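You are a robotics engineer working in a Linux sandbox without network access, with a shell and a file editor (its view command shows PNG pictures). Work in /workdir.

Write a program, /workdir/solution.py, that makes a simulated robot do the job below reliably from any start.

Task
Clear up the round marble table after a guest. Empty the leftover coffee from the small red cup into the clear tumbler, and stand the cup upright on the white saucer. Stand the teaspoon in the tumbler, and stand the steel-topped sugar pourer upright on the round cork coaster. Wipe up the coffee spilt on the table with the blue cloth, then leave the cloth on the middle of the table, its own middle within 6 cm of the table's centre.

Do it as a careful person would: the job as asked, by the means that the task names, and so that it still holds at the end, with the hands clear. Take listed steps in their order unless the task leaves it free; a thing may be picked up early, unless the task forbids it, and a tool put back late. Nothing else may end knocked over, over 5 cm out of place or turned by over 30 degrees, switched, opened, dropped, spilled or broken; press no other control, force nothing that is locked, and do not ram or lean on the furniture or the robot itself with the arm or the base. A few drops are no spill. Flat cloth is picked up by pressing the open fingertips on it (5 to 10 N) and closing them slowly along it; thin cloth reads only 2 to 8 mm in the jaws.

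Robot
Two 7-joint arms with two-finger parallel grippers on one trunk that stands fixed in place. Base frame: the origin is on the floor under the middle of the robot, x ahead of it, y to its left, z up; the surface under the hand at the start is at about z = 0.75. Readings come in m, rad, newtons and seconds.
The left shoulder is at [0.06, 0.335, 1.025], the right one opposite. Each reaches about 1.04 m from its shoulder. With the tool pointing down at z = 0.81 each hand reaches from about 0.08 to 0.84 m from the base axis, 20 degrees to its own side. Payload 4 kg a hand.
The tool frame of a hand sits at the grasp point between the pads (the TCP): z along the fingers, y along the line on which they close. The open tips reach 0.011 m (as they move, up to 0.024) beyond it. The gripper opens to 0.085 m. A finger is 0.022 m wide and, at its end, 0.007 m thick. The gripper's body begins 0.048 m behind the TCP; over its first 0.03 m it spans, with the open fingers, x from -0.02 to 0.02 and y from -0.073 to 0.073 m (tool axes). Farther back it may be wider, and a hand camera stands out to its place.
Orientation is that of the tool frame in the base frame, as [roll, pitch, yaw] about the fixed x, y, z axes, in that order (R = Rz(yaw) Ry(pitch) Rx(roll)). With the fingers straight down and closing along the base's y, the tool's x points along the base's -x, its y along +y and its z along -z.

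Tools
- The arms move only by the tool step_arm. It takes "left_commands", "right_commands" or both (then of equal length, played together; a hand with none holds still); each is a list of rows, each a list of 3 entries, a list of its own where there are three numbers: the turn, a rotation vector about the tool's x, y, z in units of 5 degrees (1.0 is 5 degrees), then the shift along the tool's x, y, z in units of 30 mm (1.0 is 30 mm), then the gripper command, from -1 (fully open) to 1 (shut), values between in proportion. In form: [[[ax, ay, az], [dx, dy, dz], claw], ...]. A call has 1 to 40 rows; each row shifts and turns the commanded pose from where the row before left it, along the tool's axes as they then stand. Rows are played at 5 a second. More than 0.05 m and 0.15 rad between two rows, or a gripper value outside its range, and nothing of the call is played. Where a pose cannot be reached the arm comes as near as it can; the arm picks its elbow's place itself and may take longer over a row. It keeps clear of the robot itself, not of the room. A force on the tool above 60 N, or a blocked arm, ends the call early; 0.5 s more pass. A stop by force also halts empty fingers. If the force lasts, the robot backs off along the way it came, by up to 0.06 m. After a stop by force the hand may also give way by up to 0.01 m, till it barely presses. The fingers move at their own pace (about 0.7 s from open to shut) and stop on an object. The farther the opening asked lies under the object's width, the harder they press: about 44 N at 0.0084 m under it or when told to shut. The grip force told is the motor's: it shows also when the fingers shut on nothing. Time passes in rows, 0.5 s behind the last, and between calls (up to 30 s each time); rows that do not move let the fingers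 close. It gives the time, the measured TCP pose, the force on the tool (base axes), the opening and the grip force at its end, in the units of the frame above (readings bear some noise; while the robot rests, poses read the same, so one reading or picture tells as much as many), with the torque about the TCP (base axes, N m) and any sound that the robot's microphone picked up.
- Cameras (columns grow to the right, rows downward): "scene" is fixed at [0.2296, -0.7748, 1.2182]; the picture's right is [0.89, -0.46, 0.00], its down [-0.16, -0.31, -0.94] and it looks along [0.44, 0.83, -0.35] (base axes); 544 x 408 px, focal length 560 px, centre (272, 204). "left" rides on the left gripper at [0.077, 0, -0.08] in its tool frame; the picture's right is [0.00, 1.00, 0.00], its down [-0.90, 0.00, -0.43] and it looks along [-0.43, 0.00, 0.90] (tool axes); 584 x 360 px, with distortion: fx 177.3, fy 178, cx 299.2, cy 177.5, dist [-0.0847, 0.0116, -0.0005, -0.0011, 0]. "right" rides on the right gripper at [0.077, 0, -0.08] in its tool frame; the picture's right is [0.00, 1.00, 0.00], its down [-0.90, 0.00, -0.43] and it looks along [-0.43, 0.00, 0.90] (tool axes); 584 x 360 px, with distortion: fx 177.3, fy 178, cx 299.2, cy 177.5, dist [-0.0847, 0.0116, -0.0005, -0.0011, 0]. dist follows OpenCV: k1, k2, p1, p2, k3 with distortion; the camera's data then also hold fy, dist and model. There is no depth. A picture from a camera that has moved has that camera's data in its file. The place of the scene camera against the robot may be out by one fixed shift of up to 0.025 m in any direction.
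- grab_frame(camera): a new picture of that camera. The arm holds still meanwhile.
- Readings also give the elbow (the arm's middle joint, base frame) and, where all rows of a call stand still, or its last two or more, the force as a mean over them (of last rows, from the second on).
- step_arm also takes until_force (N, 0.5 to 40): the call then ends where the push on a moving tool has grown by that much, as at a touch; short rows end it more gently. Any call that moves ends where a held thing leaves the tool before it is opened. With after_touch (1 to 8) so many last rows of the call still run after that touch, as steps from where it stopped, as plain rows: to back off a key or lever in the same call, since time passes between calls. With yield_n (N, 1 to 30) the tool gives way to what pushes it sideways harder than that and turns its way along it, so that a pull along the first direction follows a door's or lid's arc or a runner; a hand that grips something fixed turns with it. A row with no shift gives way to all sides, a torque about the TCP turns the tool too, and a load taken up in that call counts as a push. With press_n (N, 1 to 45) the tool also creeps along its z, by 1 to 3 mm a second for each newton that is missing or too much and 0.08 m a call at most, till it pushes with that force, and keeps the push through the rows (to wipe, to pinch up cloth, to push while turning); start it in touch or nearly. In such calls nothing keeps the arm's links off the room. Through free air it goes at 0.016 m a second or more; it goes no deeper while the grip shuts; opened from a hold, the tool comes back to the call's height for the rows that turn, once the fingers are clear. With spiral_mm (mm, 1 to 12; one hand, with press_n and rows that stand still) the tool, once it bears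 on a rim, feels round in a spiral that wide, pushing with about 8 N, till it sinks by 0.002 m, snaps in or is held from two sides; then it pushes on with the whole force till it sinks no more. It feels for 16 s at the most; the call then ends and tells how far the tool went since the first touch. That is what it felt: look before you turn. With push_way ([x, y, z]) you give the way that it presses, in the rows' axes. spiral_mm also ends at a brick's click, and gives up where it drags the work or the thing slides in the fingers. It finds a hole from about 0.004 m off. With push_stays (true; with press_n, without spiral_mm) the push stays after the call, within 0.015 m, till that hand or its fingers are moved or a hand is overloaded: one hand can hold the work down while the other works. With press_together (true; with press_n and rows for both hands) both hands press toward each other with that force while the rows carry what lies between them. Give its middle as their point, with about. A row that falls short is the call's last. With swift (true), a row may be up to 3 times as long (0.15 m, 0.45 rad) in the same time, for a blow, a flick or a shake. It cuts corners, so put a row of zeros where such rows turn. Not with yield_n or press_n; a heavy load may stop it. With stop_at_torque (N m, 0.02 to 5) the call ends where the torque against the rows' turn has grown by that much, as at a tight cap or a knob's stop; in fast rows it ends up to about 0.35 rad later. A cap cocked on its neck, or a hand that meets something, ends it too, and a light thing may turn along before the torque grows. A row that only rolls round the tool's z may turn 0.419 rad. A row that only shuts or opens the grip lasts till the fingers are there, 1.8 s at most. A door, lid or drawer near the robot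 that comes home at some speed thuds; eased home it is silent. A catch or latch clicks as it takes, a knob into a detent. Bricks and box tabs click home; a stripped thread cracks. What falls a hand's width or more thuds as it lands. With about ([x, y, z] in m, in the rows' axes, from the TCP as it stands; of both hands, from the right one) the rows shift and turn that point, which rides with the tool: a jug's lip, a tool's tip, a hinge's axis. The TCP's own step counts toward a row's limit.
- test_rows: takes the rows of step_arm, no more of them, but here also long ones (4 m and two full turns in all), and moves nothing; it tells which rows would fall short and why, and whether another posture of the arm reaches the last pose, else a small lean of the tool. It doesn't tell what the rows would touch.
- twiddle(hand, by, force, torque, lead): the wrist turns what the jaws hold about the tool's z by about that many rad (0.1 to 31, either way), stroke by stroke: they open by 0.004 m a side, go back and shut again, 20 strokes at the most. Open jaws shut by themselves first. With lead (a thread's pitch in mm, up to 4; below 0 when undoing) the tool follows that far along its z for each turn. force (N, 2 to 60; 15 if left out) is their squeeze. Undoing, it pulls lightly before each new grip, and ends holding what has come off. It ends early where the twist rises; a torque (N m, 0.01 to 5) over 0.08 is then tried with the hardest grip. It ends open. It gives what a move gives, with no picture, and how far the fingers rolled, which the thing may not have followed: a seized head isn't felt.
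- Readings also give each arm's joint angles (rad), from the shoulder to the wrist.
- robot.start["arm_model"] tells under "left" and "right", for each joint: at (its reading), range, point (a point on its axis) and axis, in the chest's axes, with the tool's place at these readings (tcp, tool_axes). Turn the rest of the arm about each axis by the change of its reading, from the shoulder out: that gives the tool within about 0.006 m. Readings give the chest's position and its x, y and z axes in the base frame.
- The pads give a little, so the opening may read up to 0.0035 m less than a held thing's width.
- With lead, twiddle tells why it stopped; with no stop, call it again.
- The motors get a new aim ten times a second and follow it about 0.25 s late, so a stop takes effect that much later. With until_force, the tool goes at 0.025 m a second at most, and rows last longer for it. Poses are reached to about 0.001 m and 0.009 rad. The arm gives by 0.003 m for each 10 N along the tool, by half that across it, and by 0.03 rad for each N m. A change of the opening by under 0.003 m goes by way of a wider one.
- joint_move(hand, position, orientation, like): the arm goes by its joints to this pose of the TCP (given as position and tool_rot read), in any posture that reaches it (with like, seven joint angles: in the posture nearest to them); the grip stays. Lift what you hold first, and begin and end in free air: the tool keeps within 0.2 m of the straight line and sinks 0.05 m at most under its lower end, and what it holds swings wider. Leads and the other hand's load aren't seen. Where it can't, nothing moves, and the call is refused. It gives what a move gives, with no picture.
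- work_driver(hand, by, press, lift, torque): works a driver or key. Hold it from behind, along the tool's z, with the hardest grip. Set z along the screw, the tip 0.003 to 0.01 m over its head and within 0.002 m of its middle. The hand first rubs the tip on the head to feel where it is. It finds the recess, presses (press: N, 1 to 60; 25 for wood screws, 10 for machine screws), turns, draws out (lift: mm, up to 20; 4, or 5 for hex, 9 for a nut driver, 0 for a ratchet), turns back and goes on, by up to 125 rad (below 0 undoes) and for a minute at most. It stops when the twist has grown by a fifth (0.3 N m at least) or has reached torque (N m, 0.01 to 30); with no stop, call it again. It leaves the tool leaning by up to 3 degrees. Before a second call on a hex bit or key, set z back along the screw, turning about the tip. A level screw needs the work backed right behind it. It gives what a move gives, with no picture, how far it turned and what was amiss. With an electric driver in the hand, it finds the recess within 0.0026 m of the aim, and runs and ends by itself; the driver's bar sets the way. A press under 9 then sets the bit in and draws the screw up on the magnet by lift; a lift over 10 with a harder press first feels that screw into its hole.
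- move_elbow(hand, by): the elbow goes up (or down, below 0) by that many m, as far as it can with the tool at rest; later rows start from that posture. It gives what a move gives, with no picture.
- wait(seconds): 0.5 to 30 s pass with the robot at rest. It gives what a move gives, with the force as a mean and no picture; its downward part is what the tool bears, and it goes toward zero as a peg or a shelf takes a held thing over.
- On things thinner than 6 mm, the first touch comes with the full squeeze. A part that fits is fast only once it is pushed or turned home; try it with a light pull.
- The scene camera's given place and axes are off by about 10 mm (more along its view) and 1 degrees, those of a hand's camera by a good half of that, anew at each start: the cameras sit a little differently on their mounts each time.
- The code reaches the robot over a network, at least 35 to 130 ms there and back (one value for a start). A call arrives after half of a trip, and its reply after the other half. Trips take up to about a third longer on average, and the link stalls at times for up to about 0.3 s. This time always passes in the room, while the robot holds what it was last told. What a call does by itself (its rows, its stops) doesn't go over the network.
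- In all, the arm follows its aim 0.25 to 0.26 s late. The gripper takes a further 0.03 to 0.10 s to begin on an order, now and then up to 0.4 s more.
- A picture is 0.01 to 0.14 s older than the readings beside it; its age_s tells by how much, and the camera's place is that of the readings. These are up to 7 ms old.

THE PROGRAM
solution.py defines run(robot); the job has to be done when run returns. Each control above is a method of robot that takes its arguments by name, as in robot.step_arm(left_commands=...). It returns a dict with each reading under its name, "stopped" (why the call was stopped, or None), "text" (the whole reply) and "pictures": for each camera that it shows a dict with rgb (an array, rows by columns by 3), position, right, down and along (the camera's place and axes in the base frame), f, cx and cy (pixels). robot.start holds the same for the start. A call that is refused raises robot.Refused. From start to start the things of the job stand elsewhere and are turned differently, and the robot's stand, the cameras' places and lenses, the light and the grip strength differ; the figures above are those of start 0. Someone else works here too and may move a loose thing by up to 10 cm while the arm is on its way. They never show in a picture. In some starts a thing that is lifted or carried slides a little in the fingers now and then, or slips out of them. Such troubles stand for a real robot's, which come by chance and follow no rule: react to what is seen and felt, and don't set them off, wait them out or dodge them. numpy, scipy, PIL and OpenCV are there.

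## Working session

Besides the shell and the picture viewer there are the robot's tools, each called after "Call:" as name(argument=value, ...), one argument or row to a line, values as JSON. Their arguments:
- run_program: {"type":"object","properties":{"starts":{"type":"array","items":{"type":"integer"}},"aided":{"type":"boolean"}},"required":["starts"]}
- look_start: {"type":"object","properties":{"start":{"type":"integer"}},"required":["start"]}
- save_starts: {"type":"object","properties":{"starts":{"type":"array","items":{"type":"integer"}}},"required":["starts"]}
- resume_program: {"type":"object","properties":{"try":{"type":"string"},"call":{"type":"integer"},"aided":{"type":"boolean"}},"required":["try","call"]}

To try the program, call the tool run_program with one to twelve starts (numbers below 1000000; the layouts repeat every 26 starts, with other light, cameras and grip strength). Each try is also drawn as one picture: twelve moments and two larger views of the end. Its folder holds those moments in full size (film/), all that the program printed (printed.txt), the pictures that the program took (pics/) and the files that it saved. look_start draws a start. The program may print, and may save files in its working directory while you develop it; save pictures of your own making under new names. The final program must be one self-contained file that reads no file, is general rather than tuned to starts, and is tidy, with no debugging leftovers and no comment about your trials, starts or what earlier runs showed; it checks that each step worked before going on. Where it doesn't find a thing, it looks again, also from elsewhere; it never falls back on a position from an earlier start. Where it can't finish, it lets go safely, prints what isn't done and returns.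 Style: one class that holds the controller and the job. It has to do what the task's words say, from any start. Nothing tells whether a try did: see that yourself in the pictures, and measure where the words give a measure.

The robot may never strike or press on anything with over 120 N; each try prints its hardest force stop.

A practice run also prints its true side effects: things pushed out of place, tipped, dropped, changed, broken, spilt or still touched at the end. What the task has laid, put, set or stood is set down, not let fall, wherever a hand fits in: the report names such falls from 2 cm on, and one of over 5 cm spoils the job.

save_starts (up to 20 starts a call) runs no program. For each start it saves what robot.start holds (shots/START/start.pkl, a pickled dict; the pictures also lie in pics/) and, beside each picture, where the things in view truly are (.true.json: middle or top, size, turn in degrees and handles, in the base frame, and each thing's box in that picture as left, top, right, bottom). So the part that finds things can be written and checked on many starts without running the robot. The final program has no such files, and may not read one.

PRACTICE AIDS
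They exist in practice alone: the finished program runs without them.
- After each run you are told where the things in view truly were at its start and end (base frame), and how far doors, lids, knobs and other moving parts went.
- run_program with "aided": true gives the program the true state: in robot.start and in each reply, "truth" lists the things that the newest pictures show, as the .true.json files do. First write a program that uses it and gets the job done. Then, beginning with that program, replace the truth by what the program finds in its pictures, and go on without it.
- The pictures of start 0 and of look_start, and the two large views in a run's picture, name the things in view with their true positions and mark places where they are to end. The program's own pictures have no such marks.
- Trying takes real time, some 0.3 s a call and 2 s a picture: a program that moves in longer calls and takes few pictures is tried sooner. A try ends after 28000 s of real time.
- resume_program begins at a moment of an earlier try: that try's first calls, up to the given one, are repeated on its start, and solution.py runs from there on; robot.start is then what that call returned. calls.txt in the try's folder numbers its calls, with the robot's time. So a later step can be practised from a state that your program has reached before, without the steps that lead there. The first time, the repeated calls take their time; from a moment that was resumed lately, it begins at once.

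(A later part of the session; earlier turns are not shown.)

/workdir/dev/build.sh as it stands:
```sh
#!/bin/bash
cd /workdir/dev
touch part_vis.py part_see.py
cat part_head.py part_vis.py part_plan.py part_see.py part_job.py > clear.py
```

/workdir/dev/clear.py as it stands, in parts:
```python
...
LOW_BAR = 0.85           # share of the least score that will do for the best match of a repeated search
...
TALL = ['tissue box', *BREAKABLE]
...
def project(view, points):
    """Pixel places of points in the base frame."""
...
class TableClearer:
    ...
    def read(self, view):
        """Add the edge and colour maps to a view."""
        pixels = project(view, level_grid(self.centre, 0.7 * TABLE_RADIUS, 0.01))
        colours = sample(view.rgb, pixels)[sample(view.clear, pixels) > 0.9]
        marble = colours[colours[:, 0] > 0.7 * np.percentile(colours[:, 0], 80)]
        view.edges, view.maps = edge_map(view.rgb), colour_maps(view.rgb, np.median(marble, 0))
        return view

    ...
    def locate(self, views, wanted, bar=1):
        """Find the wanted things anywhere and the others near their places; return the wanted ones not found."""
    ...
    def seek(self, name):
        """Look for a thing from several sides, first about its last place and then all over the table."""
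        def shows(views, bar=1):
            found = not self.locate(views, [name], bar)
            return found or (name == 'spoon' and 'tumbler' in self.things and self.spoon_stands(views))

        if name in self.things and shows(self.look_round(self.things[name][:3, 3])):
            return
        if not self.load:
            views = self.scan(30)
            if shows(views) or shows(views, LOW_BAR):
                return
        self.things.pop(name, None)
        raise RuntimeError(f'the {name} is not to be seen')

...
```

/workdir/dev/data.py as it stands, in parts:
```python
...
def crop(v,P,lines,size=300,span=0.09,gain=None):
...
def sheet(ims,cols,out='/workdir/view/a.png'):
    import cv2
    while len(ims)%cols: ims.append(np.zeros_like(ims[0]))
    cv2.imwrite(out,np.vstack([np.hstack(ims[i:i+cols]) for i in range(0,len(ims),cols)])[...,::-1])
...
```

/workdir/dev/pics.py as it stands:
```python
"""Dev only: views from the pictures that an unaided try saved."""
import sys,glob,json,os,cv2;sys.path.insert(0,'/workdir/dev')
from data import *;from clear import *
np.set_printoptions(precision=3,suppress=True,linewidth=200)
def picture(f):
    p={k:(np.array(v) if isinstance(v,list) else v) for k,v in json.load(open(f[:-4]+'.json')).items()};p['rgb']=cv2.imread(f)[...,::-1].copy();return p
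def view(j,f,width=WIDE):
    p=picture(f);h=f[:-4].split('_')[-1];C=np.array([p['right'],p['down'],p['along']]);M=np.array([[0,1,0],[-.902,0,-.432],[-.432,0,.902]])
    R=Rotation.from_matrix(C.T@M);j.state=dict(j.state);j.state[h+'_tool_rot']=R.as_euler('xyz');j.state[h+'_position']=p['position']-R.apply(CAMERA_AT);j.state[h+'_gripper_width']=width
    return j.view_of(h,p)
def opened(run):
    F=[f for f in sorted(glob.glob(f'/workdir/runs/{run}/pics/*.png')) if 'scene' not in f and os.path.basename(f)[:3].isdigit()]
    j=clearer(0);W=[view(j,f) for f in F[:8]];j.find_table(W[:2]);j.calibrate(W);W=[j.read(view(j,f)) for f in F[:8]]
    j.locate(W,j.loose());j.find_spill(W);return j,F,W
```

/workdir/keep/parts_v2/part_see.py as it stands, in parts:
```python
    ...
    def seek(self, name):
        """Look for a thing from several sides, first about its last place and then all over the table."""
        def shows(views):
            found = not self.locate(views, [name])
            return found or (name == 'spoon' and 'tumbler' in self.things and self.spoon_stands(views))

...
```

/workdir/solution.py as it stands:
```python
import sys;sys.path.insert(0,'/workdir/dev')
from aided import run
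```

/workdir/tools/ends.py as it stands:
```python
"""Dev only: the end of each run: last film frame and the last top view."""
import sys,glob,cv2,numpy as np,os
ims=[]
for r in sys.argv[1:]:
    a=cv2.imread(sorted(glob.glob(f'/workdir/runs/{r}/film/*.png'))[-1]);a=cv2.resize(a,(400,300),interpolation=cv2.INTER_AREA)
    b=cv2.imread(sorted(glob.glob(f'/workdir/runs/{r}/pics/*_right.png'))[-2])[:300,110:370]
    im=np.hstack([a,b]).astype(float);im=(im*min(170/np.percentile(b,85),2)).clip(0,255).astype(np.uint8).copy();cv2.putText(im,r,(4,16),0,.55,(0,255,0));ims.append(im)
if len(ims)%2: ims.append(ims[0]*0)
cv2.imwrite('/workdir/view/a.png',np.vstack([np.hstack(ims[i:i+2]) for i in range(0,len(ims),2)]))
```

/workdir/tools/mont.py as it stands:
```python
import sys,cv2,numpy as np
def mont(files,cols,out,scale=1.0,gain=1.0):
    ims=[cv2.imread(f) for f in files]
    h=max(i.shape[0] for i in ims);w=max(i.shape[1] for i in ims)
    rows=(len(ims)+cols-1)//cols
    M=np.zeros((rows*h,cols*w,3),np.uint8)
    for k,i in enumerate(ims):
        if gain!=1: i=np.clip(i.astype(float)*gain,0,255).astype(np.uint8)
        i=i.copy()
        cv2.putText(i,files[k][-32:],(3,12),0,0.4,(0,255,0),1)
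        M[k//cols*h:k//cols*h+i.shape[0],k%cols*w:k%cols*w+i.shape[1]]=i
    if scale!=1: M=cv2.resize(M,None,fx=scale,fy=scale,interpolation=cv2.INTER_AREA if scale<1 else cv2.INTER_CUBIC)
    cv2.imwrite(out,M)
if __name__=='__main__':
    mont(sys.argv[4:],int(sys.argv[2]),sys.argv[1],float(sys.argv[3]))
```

View /workdir/view/a.png

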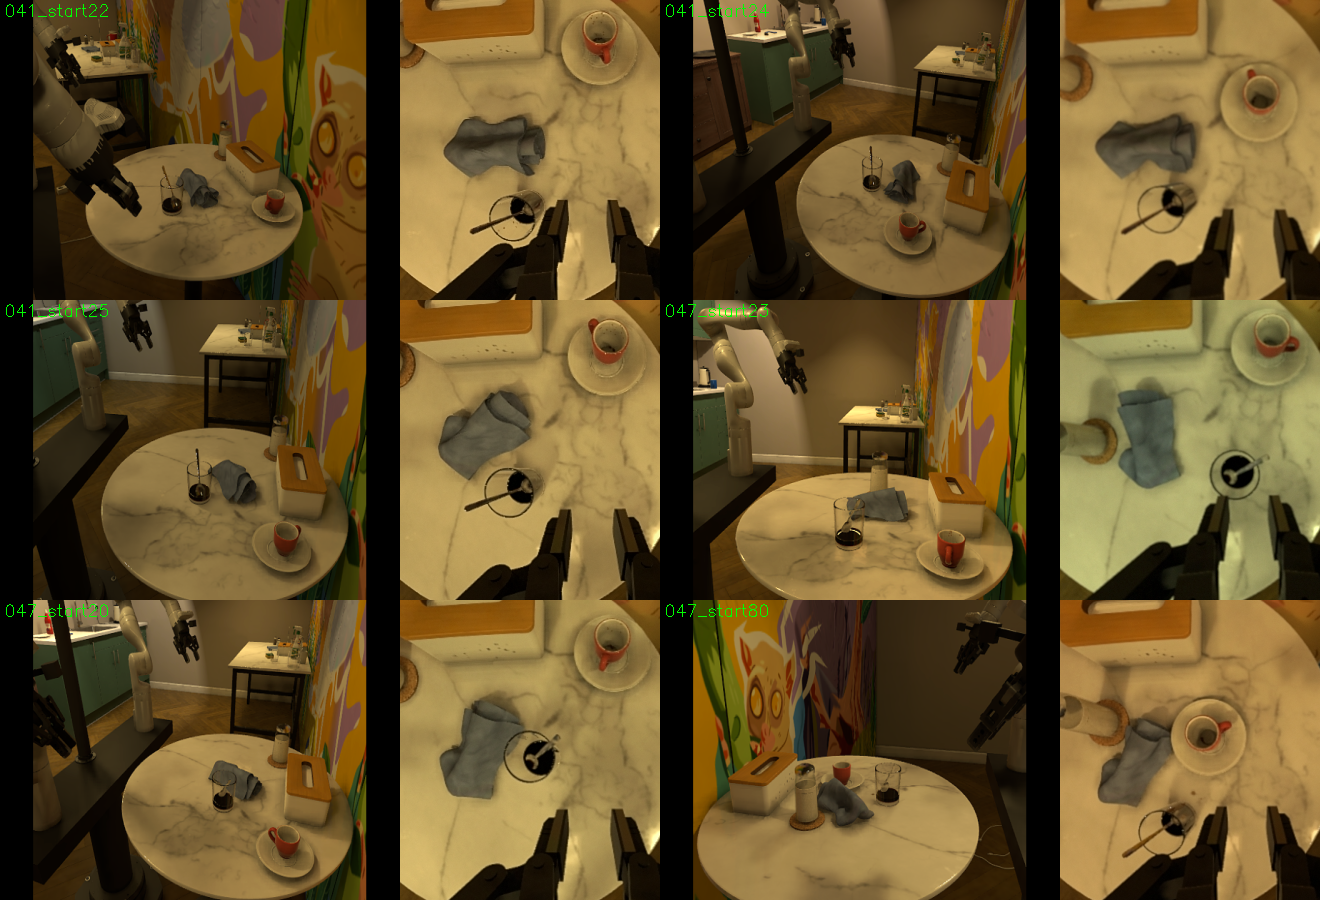

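```bash
cd /workdir/dev; export OMP_NUM_THREADS=1; (timeout 500 python fuzz.py 1 $(seq 200 207) > /tmp/fz1.txt 2>&1 &) ; P=2.5 timeout 500 python fuzz.py 1 $(seq 210 215) > /tmp/fz2.txt 2>&1; cat /tmp/fz1.txt /tmp/fz2.txt | cut -c1-200; cd ..; diff keep/v3.py dev/clear.py; python - <<'E'
import ast,re
src=open('/workdir/dev/clear.py').read();t=ast.parse(src)
names=[n.name for n in ast.walk(t) if isinstance(n,ast.FunctionDef)]+[x.id for n in t.body if isinstance(n,ast.Assign) for x in ast.walk(n.targets[0]) if isinstance(x,ast.Name)]+[a.asname or a.name for n in t.body if isinstance(n,(ast.Import,ast.ImportFrom)) for a in n.names]
print('unused',[n for n in set(names) if len(re.findall(r'\b'+n+r'\b',src))<2])
E
```

```text
200 Not done: stand the teaspoon in the tumbler.  ['see cup', 'see tumbler', 'empty', 'locate tissue box', 'locate tumbler', 'locate coaster', 'see tumbler', 'stands', 'locate pourer', 'locate tissue 
201 The table is cleared.  8  
202 The table is cleared.  7  
203 The table is cleared.  6  
204 The table is cleared.  5  
205 The table is cleared.  10  
206 Not done: wipe up the spill and leave the cloth in the middle.  ['empty', 'locate coaster', 'height', 'see coaster', 'locate coaster', 'see cloth', 'see cloth', 'height', 'locate coaster', 'locate
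207 Not done: stand the teaspoon in the tumbler.  ['height', 'stands', 'locate tissue box', 'locate tissue box', 'locate tumbler', 'locate tumbler'] ["['grasping_spoon', 'dipping', 'leaving']"] 
210 The table is cleared.  40  
211 Not done: stand the teaspoon in the tumbler.  ['see cup', 'see tumbler', 'see tumbler', 'slip spoon', 'locate spoon', 'see spoon', 'see spoon', 'height', 'see tumbler', 'height', 'slip spoon', 'lo
212 Not done: stand the teaspoon in the tumbler.  ['see cup', 'see cup', 'see cup', 'see cup', 'height', 'see spoon', 'locate spoon', 'locate spoon', 'see spoon', 'locate spoon', 'see spoon', 'see tum
213 Not done: stand the teaspoon in the tumbler.  ['height', 'locate saucer', 'locate tissue box', 'locate cup', 'locate cloth', 'locate coaster', 'wet', 'see cup', 'see cup', 'stands', 'locate cup', 
214 Not done: stand the teaspoon in the tumbler.  ['see cup', 'see cup', 'empty', 'locate tumbler', 'locate saucer', 'locate spoon', 'see saucer', 'locate saucer', 'locate cloth', 'locate saucer', 'we
215 Not done: empty the cup and stand it on the saucer.  ['see cup', 'see cup', 'see tumbler', 'locate tumbler', 'locate cup', 'locate saucer', 'wet', 'see cup', 'empty', 'locate tumbler', 'locate cup
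44c44,45
< TALL = ['tissue box', 'tumbler', 'cup', 'pourer']
---
> BREAKABLE = ['tumbler', 'cup', 'pourer']
> TALL = ['tissue box', *BREAKABLE]
57,58c58,63
< GRIP_HEIGHT = {'cup': 0.035, 'pourer': 0.093}
< GRIP_TILTS = {'cup': (18, 29, 40, 54), 'pourer': (29, 40, 54)}     # degrees from straight down
---
> # Grasps: the fingers' heading (for the cup taken from its handle) and tilt from straight down, in degrees, and height.
> # A low grasp holds the cup deeper; with the handle toward the palm, the wider angles need a higher one.
> GRASPS = {'cup': [*product((-46, -32, -16, 0, 16, 32, 46), (18, 29, 40, 54), [0.025]),
>                   *product((156, 168, 180, 192, 204), (18, 29, 40), [0.025]),
>                   *product((146, 180, 214), (18, 29, 40, 54), [0.035])],
>           'pourer': [*product(range(-120, 121, 24), (29, 40, 54), [0.093])]}
971c976
<         between_pads = level_grid(np.zeros(3), 0.04, 0.002).reshape(-1, 3) @ self.hold[[0, 2, 1], :3]
---
>         between_pads = level_grid(np.zeros(3), 0.046, 0.002).reshape(-1, 3) @ self.hold[[0, 2, 1], :3]
1059,1066c1064,1070
<             if name == 'cup':
<                 ways = [(azimuth_of(frame[:, 0]) + offset * DEG, ((offset + 90) % 180 - 90) ** 2 / 1500)
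<                         for offset in (-46, -32, -16, 0, 16, 32, 46, 146, 162, 180, 198, 214)]
<             else:
<                 ways = [(azimuth * DEG, 0) for azimuth in range(-120, 121, 24)]
<             for (azimuth, cost), tilt in product(ways, GRIP_TILTS[name]):
<                 grasp = pose(frame[:3, 3] + GRIP_HEIGHT[name] * Z, leaning(azimuth, tilt * DEG), 0.005 * Z)
<                 yield [backed(grasp, 0.1), grasp], cost + max(40 - tilt, 0) / 10
---
>             for offset, tilt, height in GRASPS[name]:
>                 azimuth, cost = offset * DEG, max(40 - tilt, 0) / 10
>                 if name == 'cup':
>                     azimuth += azimuth_of(frame[:, 0])
>                     cost += ((offset + 90) % 180 - 90) ** 2 / 1500 + 400 * (height - 0.025)
>                 grasp = pose(frame[:3, 3] + height * Z, leaning(azimuth, tilt * DEG), 0.005 * Z)
>                 yield [backed(grasp, 0.1), grasp], cost
1404,1407c1408,1410
<     def unknown(self, errand):
<         """The things that have to be looked for before an errand can be judged or done."""
<         return [name for name in self.loose()
<                 if name == self.doubt or (name in errand.things and name not in self.things)]
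---
>     def unknown(self, needed):
>         """The things that have to be looked for: one in doubt, and needed ones that have no known place."""
>         return [name for name in self.loose() if name == self.doubt or (name in needed and name not in self.things)]
1410c1413
<         return not self.unknown(errand) and errand.holds()
---
>         return not self.unknown(errand.things) and errand.holds()
1413c1416
<         unknown, self.doubt = self.unknown(errand), None
---
>         unknown, self.doubt = self.unknown(errand.things + BREAKABLE), None
1436a1440,1441
>                 if any(name not in self.things for name in BREAKABLE):
>                     break       # it may lie toppled where the hand or the cloth would sweep it off the table
unused ['__init__']
```

```bash
cd /workdir; python - <<'E'
p='dev/part_see.py';s=open(p).read()
def rep(a,b):
    global s
    assert s.count(a)==1,(a,s.count(a));s=s.replace(a,b)
rep("""        def shows(views, bar=1):
            found = not self.locate(views, [name], bar)
""","""        def shows(views):
            found = not self.locate(views, [name])
""")
rep("if shows(views) or shows(views, LOW_BAR):","if shows(views) or (name in TALL and not self.locate(views, [name], LOW_BAR)):")
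open(p,'w').write(s)
E
bash dev/build.sh; cp dev/clear.py solution.py; cp dev/clear.py keep/v4.py; mkdir -p keep/parts_v4; cp dev/part_*.py keep/parts_v4/; awk 'length>120' solution.py; python -c "import ast;ast.parse(open('solution.py').read())"
```

```text
(no output)
```

Call:
run_program(
  starts=[100,101,102,103,104,105,106,107,108,109],
)

```text
start 100: the program ran to its end; ended at 649 s after 284 calls; force stops 0; side effects: sugar tipped; picture: runs/048_start100/film.png
truly, at the start (base frame, m): espresso cup middle [0.575, -0.244, 0.778], turned 87.0 degrees; tumbler middle [0.535, -0.021, 0.796], turned 45.0 degrees; saucer middle [0.854, -0.172, 0.76], turned 92.0 degrees; teaspoon middle [0.423, -0.167, 0.757], turned -124.0 degrees; sugar pourer middle [0.686, 0.296, 0.817], turned 123.0 degrees; coaster middle [0.891, 0.256, 0.753], turned -74.0 degrees; microfibre cloth middle [0.476, 0.197, 0.757]; round marble table top [0.653, 0.05, 0.75], turned -90.0 degrees
truly, at the end (base frame, m): espresso cup middle [0.845, -0.175, 0.784], turned -168.0 degrees; tumbler middle [0.535, -0.021, 0.796], turned 45.0 degrees; saucer middle [0.854, -0.172, 0.76], turned 92.0 degrees; teaspoon middle [0.534, -0.008, 0.817], turned -85.0 degrees; sugar pourer middle [0.577, 0.263, 0.783], turned 111.0 degrees; coaster middle [0.891, 0.256, 0.753], turned -74.0 degrees; microfibre cloth middle [0.474, 0.197, 0.757]; round marble table top [0.653, 0.05, 0.75], turned -90.0 degrees
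Trouble: the pourer is not in the fingers.
Trouble: the pourer is not to be seen.
Trouble: the pourer is not to be seen.
Trouble: the pourer is not to be seen.
Trouble: the pourer is not to be seen.
Trouble: the pourer is not to be seen.
Trouble: the pourer is not to be seen.
Not done: stand the sugar pourer on the coaster; wipe up the spill and leave the cloth in the middle.

start 101: the program ran to its end; ended at 268 s after 108 calls; force stops 0; side effects: none; picture: runs/048_start101/film.png
truly, at the start (base frame, m): espresso cup middle [0.625, -0.357, 0.778], turned -92.0 degrees; tumbler middle [0.603, -0.178, 0.796], turned 131.0 degrees; saucer middle [0.844, -0.243, 0.76], turned -83.0 degrees; teaspoon middle [0.408, -0.177, 0.757], turned 120.0 degrees; sugar pourer middle [0.68, 0.361, 0.817], turned 92.0 degrees; coaster middle [0.671, 0.131, 0.753], turned -102.0 degrees; microfibre cloth middle [0.476, 0.147, 0.757]; round marble table top [0.653, 0.0, 0.75], turned -90.0 degrees
truly, at the end (base frame, m): espresso cup middle [0.845, -0.253, 0.784], turned -108.0 degrees; tumbler middle [0.603, -0.178, 0.796], turned 131.0 degrees; saucer middle [0.844, -0.243, 0.76], turned -83.0 degrees; teaspoon middle [0.611, -0.188, 0.817], turned 123.0 degrees; sugar pourer middle [0.672, 0.129, 0.823], turned 71.0 degrees; coaster middle [0.671, 0.131, 0.753], turned -102.0 degrees; microfibre cloth middle [0.668, -0.001, 0.771]; round marble table top [0.653, 0.0, 0.75], turned -90.0 degrees
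The table is cleared.

start 102: the program ran to its end; ended at 269 s after 109 calls; force stops 0; side effects: none; picture: runs/048_start102/film.png
truly, at the start (base frame, m): espresso cup middle [0.599, -0.177, 0.778], turned 38.0 degrees; tumbler middle [0.608, 0.049, 0.796], turned -61.0 degrees; saucer middle [0.8, -0.114, 0.76], turned -167.0 degrees; teaspoon middle [0.483, -0.127, 0.757], turned 86.0 degrees; sugar pourer middle [0.763, 0.408, 0.817], turned 79.0 degrees; coaster middle [0.869, 0.293, 0.753], turned 76.0 degrees; microfibre cloth middle [0.526, 0.247, 0.757]; round marble table top [0.703, 0.1, 0.75], turned -90.0 degrees
truly, at the end (base frame, m): espresso cup middle [0.815, -0.112, 0.784], turned 23.0 degrees; tumbler middle [0.608, 0.049, 0.796], turned -61.0 degrees; saucer middle [0.8, -0.114, 0.76], turned -167.0 degrees; teaspoon middle [0.601, 0.059, 0.817], turned -60.0 degrees; sugar pourer middle [0.869, 0.292, 0.823], turned 58.0 degrees; coaster middle [0.869, 0.293, 0.753], turned 76.0 degrees; microfibre cloth middle [0.722, 0.111, 0.774]; round marble table top [0.703, 0.1, 0.75], turned -90.0 degrees
The table is cleared.

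start 103: the program ran to its end; ended at 279 s after 109 calls; force stops 0; side effects: none; picture: runs/048_start103/film.png
truly, at the start (base frame, m): espresso cup middle [0.644, -0.307, 0.778], turned 25.0 degrees; tumbler middle [0.639, -0.072, 0.796], turned 36.0 degrees; saucer middle [0.885, -0.236, 0.76], turned -13.0 degrees; teaspoon middle [0.618, -0.176, 0.757], turned -11.0 degrees; sugar pourer middle [0.575, 0.333, 0.817], turned -156.0 degrees; coaster middle [0.9, 0.217, 0.753], turned 170.0 degrees; microfibre cloth middle [0.526, 0.147, 0.757]; round marble table top [0.703, 0.0, 0.75], turned -90.0 degrees
truly, at the end (base frame, m): espresso cup middle [0.902, -0.234, 0.784], turned 11.0 degrees; tumbler middle [0.639, -0.072, 0.796], turned 36.0 degrees; saucer middle [0.885, -0.236, 0.76], turned -13.0 degrees; teaspoon middle [0.634, -0.06, 0.817], turned -70.0 degrees; sugar pourer middle [0.897, 0.216, 0.823], turned -116.0 degrees; coaster middle [0.9, 0.217, 0.753], turned 170.0 degrees; microfibre cloth middle [0.739, 0.013, 0.771]; round marble table top [0.703, 0.0, 0.75], turned -90.0 degrees
The table is cleared.

start 104: the program ran to its end; ended at 276 s after 109 calls; force stops 0; side effects: none; picture: runs/048_start104/film.png
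truly, at the start (base frame, m): espresso cup middle [0.608, -0.295, 0.778], turned 150.0 degrees; tumbler middle [0.618, -0.113, 0.796], turned 118.0 degrees; saucer middle [0.773, -0.195, 0.76], turned -6.0 degrees; teaspoon middle [0.461, -0.126, 0.757], turned -157.0 degrees; sugar pourer middle [0.739, 0.284, 0.817], turned -174.0 degrees; coaster middle [0.611, 0.222, 0.753], turned 6.0 degrees; microfibre cloth middle [0.426, 0.197, 0.757]; round marble table top [0.603, 0.05, 0.75], turned -90.0 degrees
truly, at the end (base frame, m): espresso cup middle [0.768, -0.202, 0.784], turned -129.0 degrees; tumbler middle [0.618, -0.113, 0.796], turned 118.0 degrees; saucer middle [0.773, -0.195, 0.76], turned -6.0 degrees; teaspoon middle [0.628, -0.121, 0.817], turned 134.0 degrees; sugar pourer middle [0.611, 0.225, 0.823], turned 166.0 degrees; coaster middle [0.611, 0.222, 0.753], turned 6.0 degrees; microfibre cloth middle [0.612, 0.049, 0.773]; round marble table top [0.603, 0.05, 0.75], turned -90.0 degrees
The table is cleared.

start 105: the program ran to its end; ended at 265 s after 109 calls; force stops 0; side effects: none; picture: runs/048_start105/film.png
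truly, at the start (base frame, m): espresso cup middle [0.55, -0.228, 0.778], turned -134.0 degrees; tumbler middle [0.407, -0.092, 0.796], turned -21.0 degrees; saucer middle [0.829, -0.15, 0.76], turned 91.0 degrees; teaspoon middle [0.625, 0.014, 0.757], turned 165.0 degrees; sugar pourer middle [0.776, 0.341, 0.817], turned 20.0 degrees; coaster middle [0.676, 0.219, 0.753], turned -173.0 degrees; microfibre cloth middle [0.476, 0.247, 0.757]; round marble table top [0.653, 0.1, 0.75], turned -90.0 degrees
truly, at the end (base frame, m): espresso cup middle [0.822, -0.157, 0.784], turned -138.0 degrees; tumbler middle [0.407, -0.092, 0.796], turned -21.0 degrees; saucer middle [0.829, -0.15, 0.76], turned 91.0 degrees; teaspoon middle [0.401, -0.081, 0.817], turned -59.0 degrees; sugar pourer middle [0.677, 0.22, 0.823], turned 0.0 degrees; coaster middle [0.676, 0.219, 0.753], turned -173.0 degrees; microfibre cloth middle [0.648, 0.072, 0.773]; round marble table top [0.653, 0.1, 0.75], turned -90.0 degrees
The table is cleared.

start 106: the program ran to its end; ended at 264 s after 107 calls; force stops 0; side effects: none; picture: runs/048_start106/film.png
truly, at the start (base frame, m): espresso cup middle [0.634, -0.175, 0.778], turned -125.0 degrees; tumbler middle [0.518, 0.043, 0.796], turned -151.0 degrees; saucer middle [0.685, -0.026, 0.76], turned -176.0 degrees; teaspoon middle [0.484, -0.103, 0.757], turned 137.0 degrees; sugar pourer middle [0.785, 0.439, 0.817], turned -5.0 degrees; coaster middle [0.723, 0.198, 0.753], turned -50.0 degrees; microfibre cloth middle [0.476, 0.247, 0.757]; round marble table top [0.653, 0.1, 0.75], turned -90.0 degrees
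truly, at the end (base frame, m): espresso cup middle [0.694, -0.033, 0.784], turned -70.0 degrees; tumbler middle [0.518, 0.043, 0.796], turned -151.0 degrees; saucer middle [0.685, -0.026, 0.76], turned -176.0 degrees; teaspoon middle [0.522, 0.055, 0.817], turned -103.0 degrees; sugar pourer middle [0.723, 0.197, 0.823], turned -25.0 degrees; coaster middle [0.723, 0.198, 0.753], turned -50.0 degrees; microfibre cloth middle [0.644, 0.117, 0.774]; round marble table top [0.653, 0.1, 0.75], turned -90.0 degrees
The table is cleared.

start 107: the program ran to its end; ended at 264 s after 109 calls; force stops 0; side effects: none; picture: runs/048_start107/film.png
truly, at the start (base frame, m): espresso cup middle [0.588, -0.256, 0.778], turned -130.0 degrees; tumbler middle [0.573, -0.111, 0.796], turned -50.0 degrees; saucer middle [0.826, -0.163, 0.76], turned 3.0 degrees; teaspoon middle [0.326, -0.079, 0.757], turned 11.0 degrees; sugar pourer middle [0.606, 0.218, 0.817], turned 81.0 degrees; coaster middle [0.872, 0.249, 0.753], turned 84.0 degrees; microfibre cloth middle [0.426, 0.197, 0.757]; round marble table top [0.603, 0.05, 0.75], turned -90.0 degrees
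truly, at the end (base frame, m): espresso cup middle [0.826, -0.164, 0.784], turned -122.0 degrees; tumbler middle [0.573, -0.111, 0.796], turned -50.0 degrees; saucer middle [0.826, -0.163, 0.76], turned 3.0 degrees; teaspoon middle [0.57, -0.099, 0.817], turned -75.0 degrees; sugar pourer middle [0.872, 0.251, 0.823], turned 98.0 degrees; coaster middle [0.872, 0.249, 0.753], turned 84.0 degrees; microfibre cloth middle [0.605, 0.047, 0.771]; round marble table top [0.603, 0.05, 0.75], turned -90.0 degrees
The table is cleared.

start 108: the program ran to its end; ended at 274 s after 108 calls; force stops 0; side effects: none; picture: runs/048_start108/film.png
truly, at the start (base frame, m): espresso cup middle [0.56, -0.219, 0.778], turned 151.0 degrees; tumbler middle [0.525, 0.02, 0.796], turned 153.0 degrees; saucer middle [0.736, -0.184, 0.76], turned -169.0 degrees; teaspoon middle [0.384, -0.136, 0.757], turned -163.0 degrees; sugar pourer middle [0.61, 0.323, 0.817], turned -61.0 degrees; coaster middle [0.688, 0.148, 0.753], turned 74.0 degrees; microfibre cloth middle [0.426, 0.197, 0.757]; round marble table top [0.603, 0.05, 0.75], turned -90.0 degrees
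truly, at the end (base frame, m): espresso cup middle [0.739, -0.192, 0.784], turned -99.0 degrees; tumbler middle [0.525, 0.02, 0.796], turned 153.0 degrees; saucer middle [0.736, -0.184, 0.76], turned -169.0 degrees; teaspoon middle [0.519, 0.031, 0.817], turned -55.0 degrees; sugar pourer middle [0.688, 0.149, 0.823], turned -61.0 degrees; coaster middle [0.688, 0.148, 0.753], turned 74.0 degrees; microfibre cloth middle [0.632, 0.021, 0.774]; round marble table top [0.603, 0.05, 0.75], turned -90.0 degrees
The table is cleared.

start 109: the program ran to its end; ended at 279 s after 109 calls; force stops 0; side effects: none; picture: runs/048_start109/film.png
truly, at the start (base frame, m): espresso cup middle [0.548, -0.243, 0.778], turned -56.0 degrees; tumbler middle [0.513, 0.018, 0.796], turned -85.0 degrees; saucer middle [0.801, -0.217, 0.76], turned -104.0 degrees; teaspoon middle [0.515, -0.073, 0.757], turned -10.0 degrees; sugar pourer middle [0.77, 0.341, 0.817], turned -176.0 degrees; coaster middle [0.843, 0.247, 0.753], turned -3.0 degrees; microfibre cloth middle [0.476, 0.197, 0.757]; round marble table top [0.653, 0.05, 0.75], turned -90.0 degrees
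truly, at the end (base frame, m): espresso cup middle [0.797, -0.228, 0.784], turned -117.0 degrees; tumbler middle [0.513, 0.018, 0.796], turned -85.0 degrees; saucer middle [0.801, -0.217, 0.76], turned -104.0 degrees; teaspoon middle [0.503, 0.03, 0.818], turned -79.0 degrees; sugar pourer middle [0.845, 0.247, 0.823], turned -172.0 degrees; coaster middle [0.843, 0.247, 0.753], turned -3.0 degrees; microfibre cloth middle [0.658, 0.049, 0.773]; round marble table top [0.653, 0.05, 0.75], turned -90.0 degrees
The table is cleared.
```

```bash
cd /workdir; python tools/ends.py 048_start100 048_start101 048_start102 048_start103 048_start104 048_start105 048_start106 048_start107 048_start108 048_start109; python -c "
import cv2;a=cv2.imread('view/a.png');cv2.imwrite('view/a.png',cv2.resize(a,None,fx=.85,fy=.85,interpolation=cv2.INTER_AREA))"; P=runs/048_start100/pics; python tools/mont.py view/b.png 3 0.75 $(ls $P/*.png | sed -n 21,26p)
```

```text
(no output)
```

View /workdir/view/a.png

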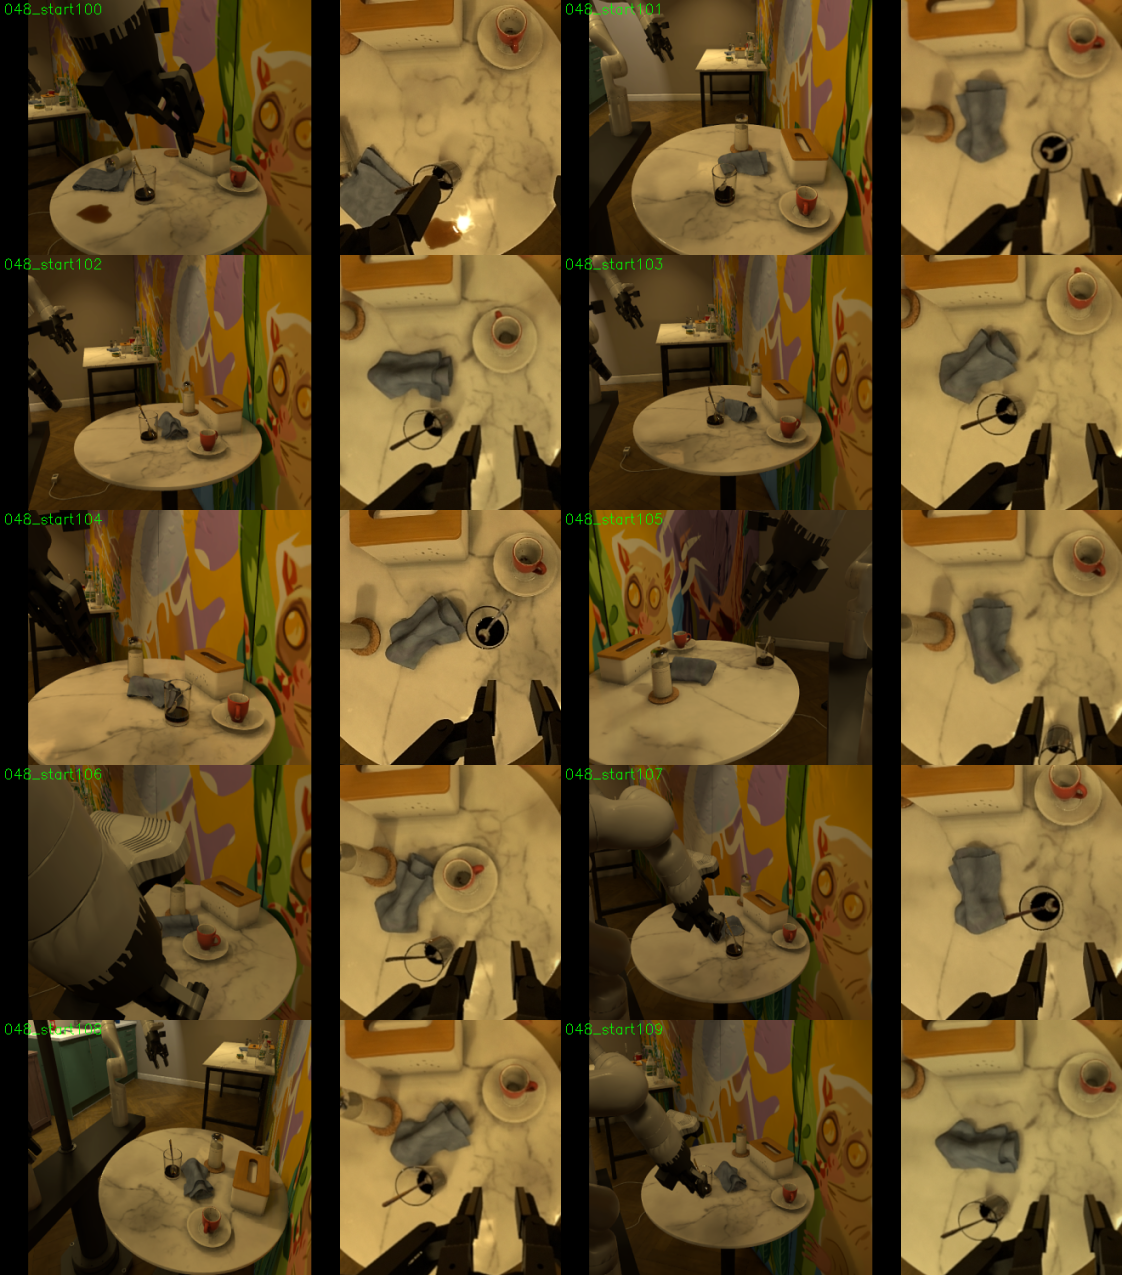

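View /workdir/view/b.png

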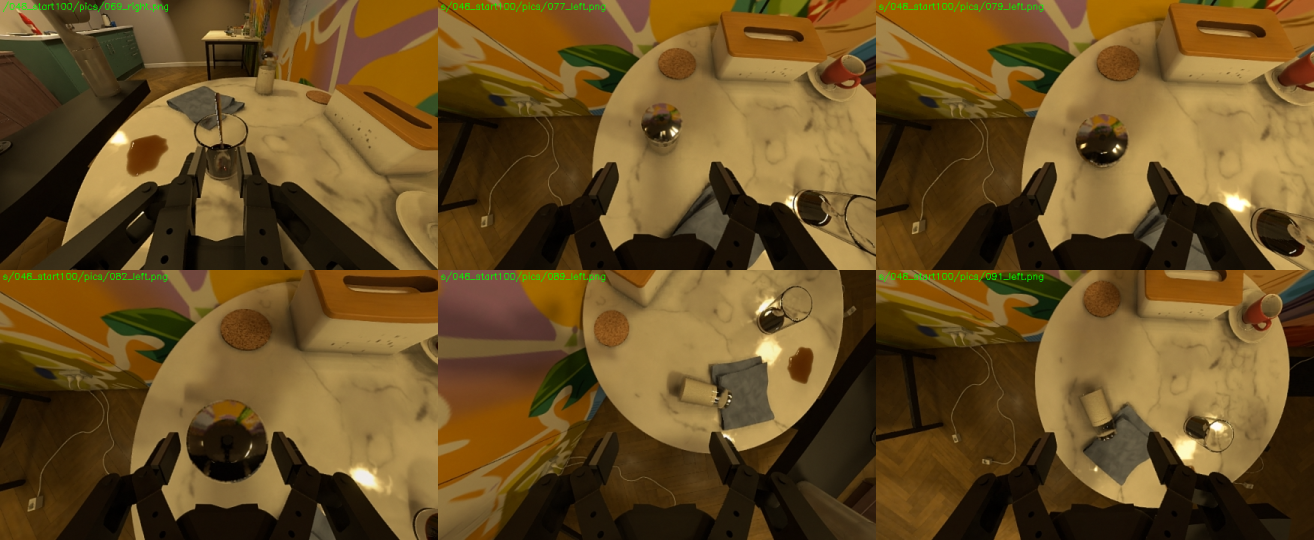

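```bash
cd /workdir/dev; export OMP_NUM_THREADS=1; sed -n 62,80p ../runs/048_start100/calls.txt | awk '{printf "%s|", $0} END {print ""}'; cat > /tmp/l100.py <<'E'
import sys;sys.path.insert(0,'/workdir/dev')
from pics import *
j,F,W=opened('048_start100')
G=[f for f in F if int(os.path.basename(f)[:3])>=89][:15]
ims=[]
for f in G:
    v=view(j,f);P=np.array([0.577,0.263,0.783]);p=project(v,P)
    if 0<p[0]<584 and 0<p[1]<360: ims.append(crop(v,P,[],size=300,span=.11))
sheet(ims[:12],4)
E
python /tmp/l100.py
```

```text
62 155.2 s step_arm|63 155.2 s grab_frame|64 158.7 s step_arm|65 158.8 s grab_frame|66 160.6 s step_arm|67 163.0 s step_arm|68 164.6 s step_arm|69 166.2 s step_arm|70 168.5 s step_arm|71 168.5 s grab_frame|72 170.8 s step_arm|73 170.9 s grab_frame|74 173.1 s step_arm|75 173.1 s grab_frame|76 178.7 s step_arm|77 178.8 s grab_frame|78 182.0 s step_arm|79 182.0 s grab_frame|80 184.4 s step_arm|
```

View /workdir/view/a.png

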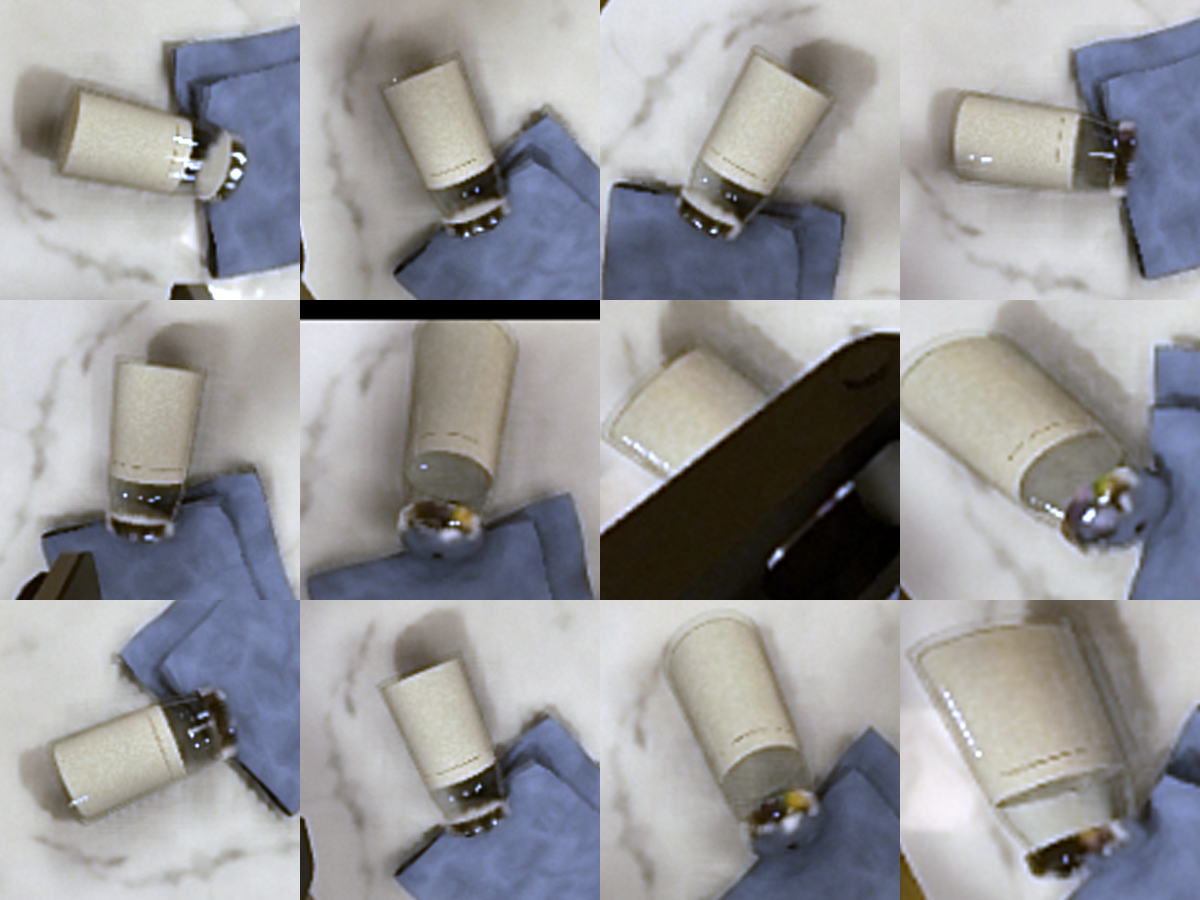

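```bash
cd /workdir && cmp solution.py keep/v4.py && echo same && wc solution.py && grep -n "open(\|import \|truth\|pickle\|np.load\|imread" solution.py | head -30; ls runs | tail -15
```

```text
same
 1449  9015 75406 solution.py
2:from collections import defaultdict
3:from itertools import chain, islice, product, zip_longest
4:from types import SimpleNamespace as Record
6:import cv2
7:import numpy as np
8:from scipy.optimize import least_squares
9:from scipy.spatial import cKDTree
10:from scipy.spatial.transform import Rotation
046_start23
047_start15
047_start20
047_start23
047_start80
048_start100
048_start101
048_start102
048_start103
048_start104
048_start105
048_start106
048_start107
048_start108
048_start109
```

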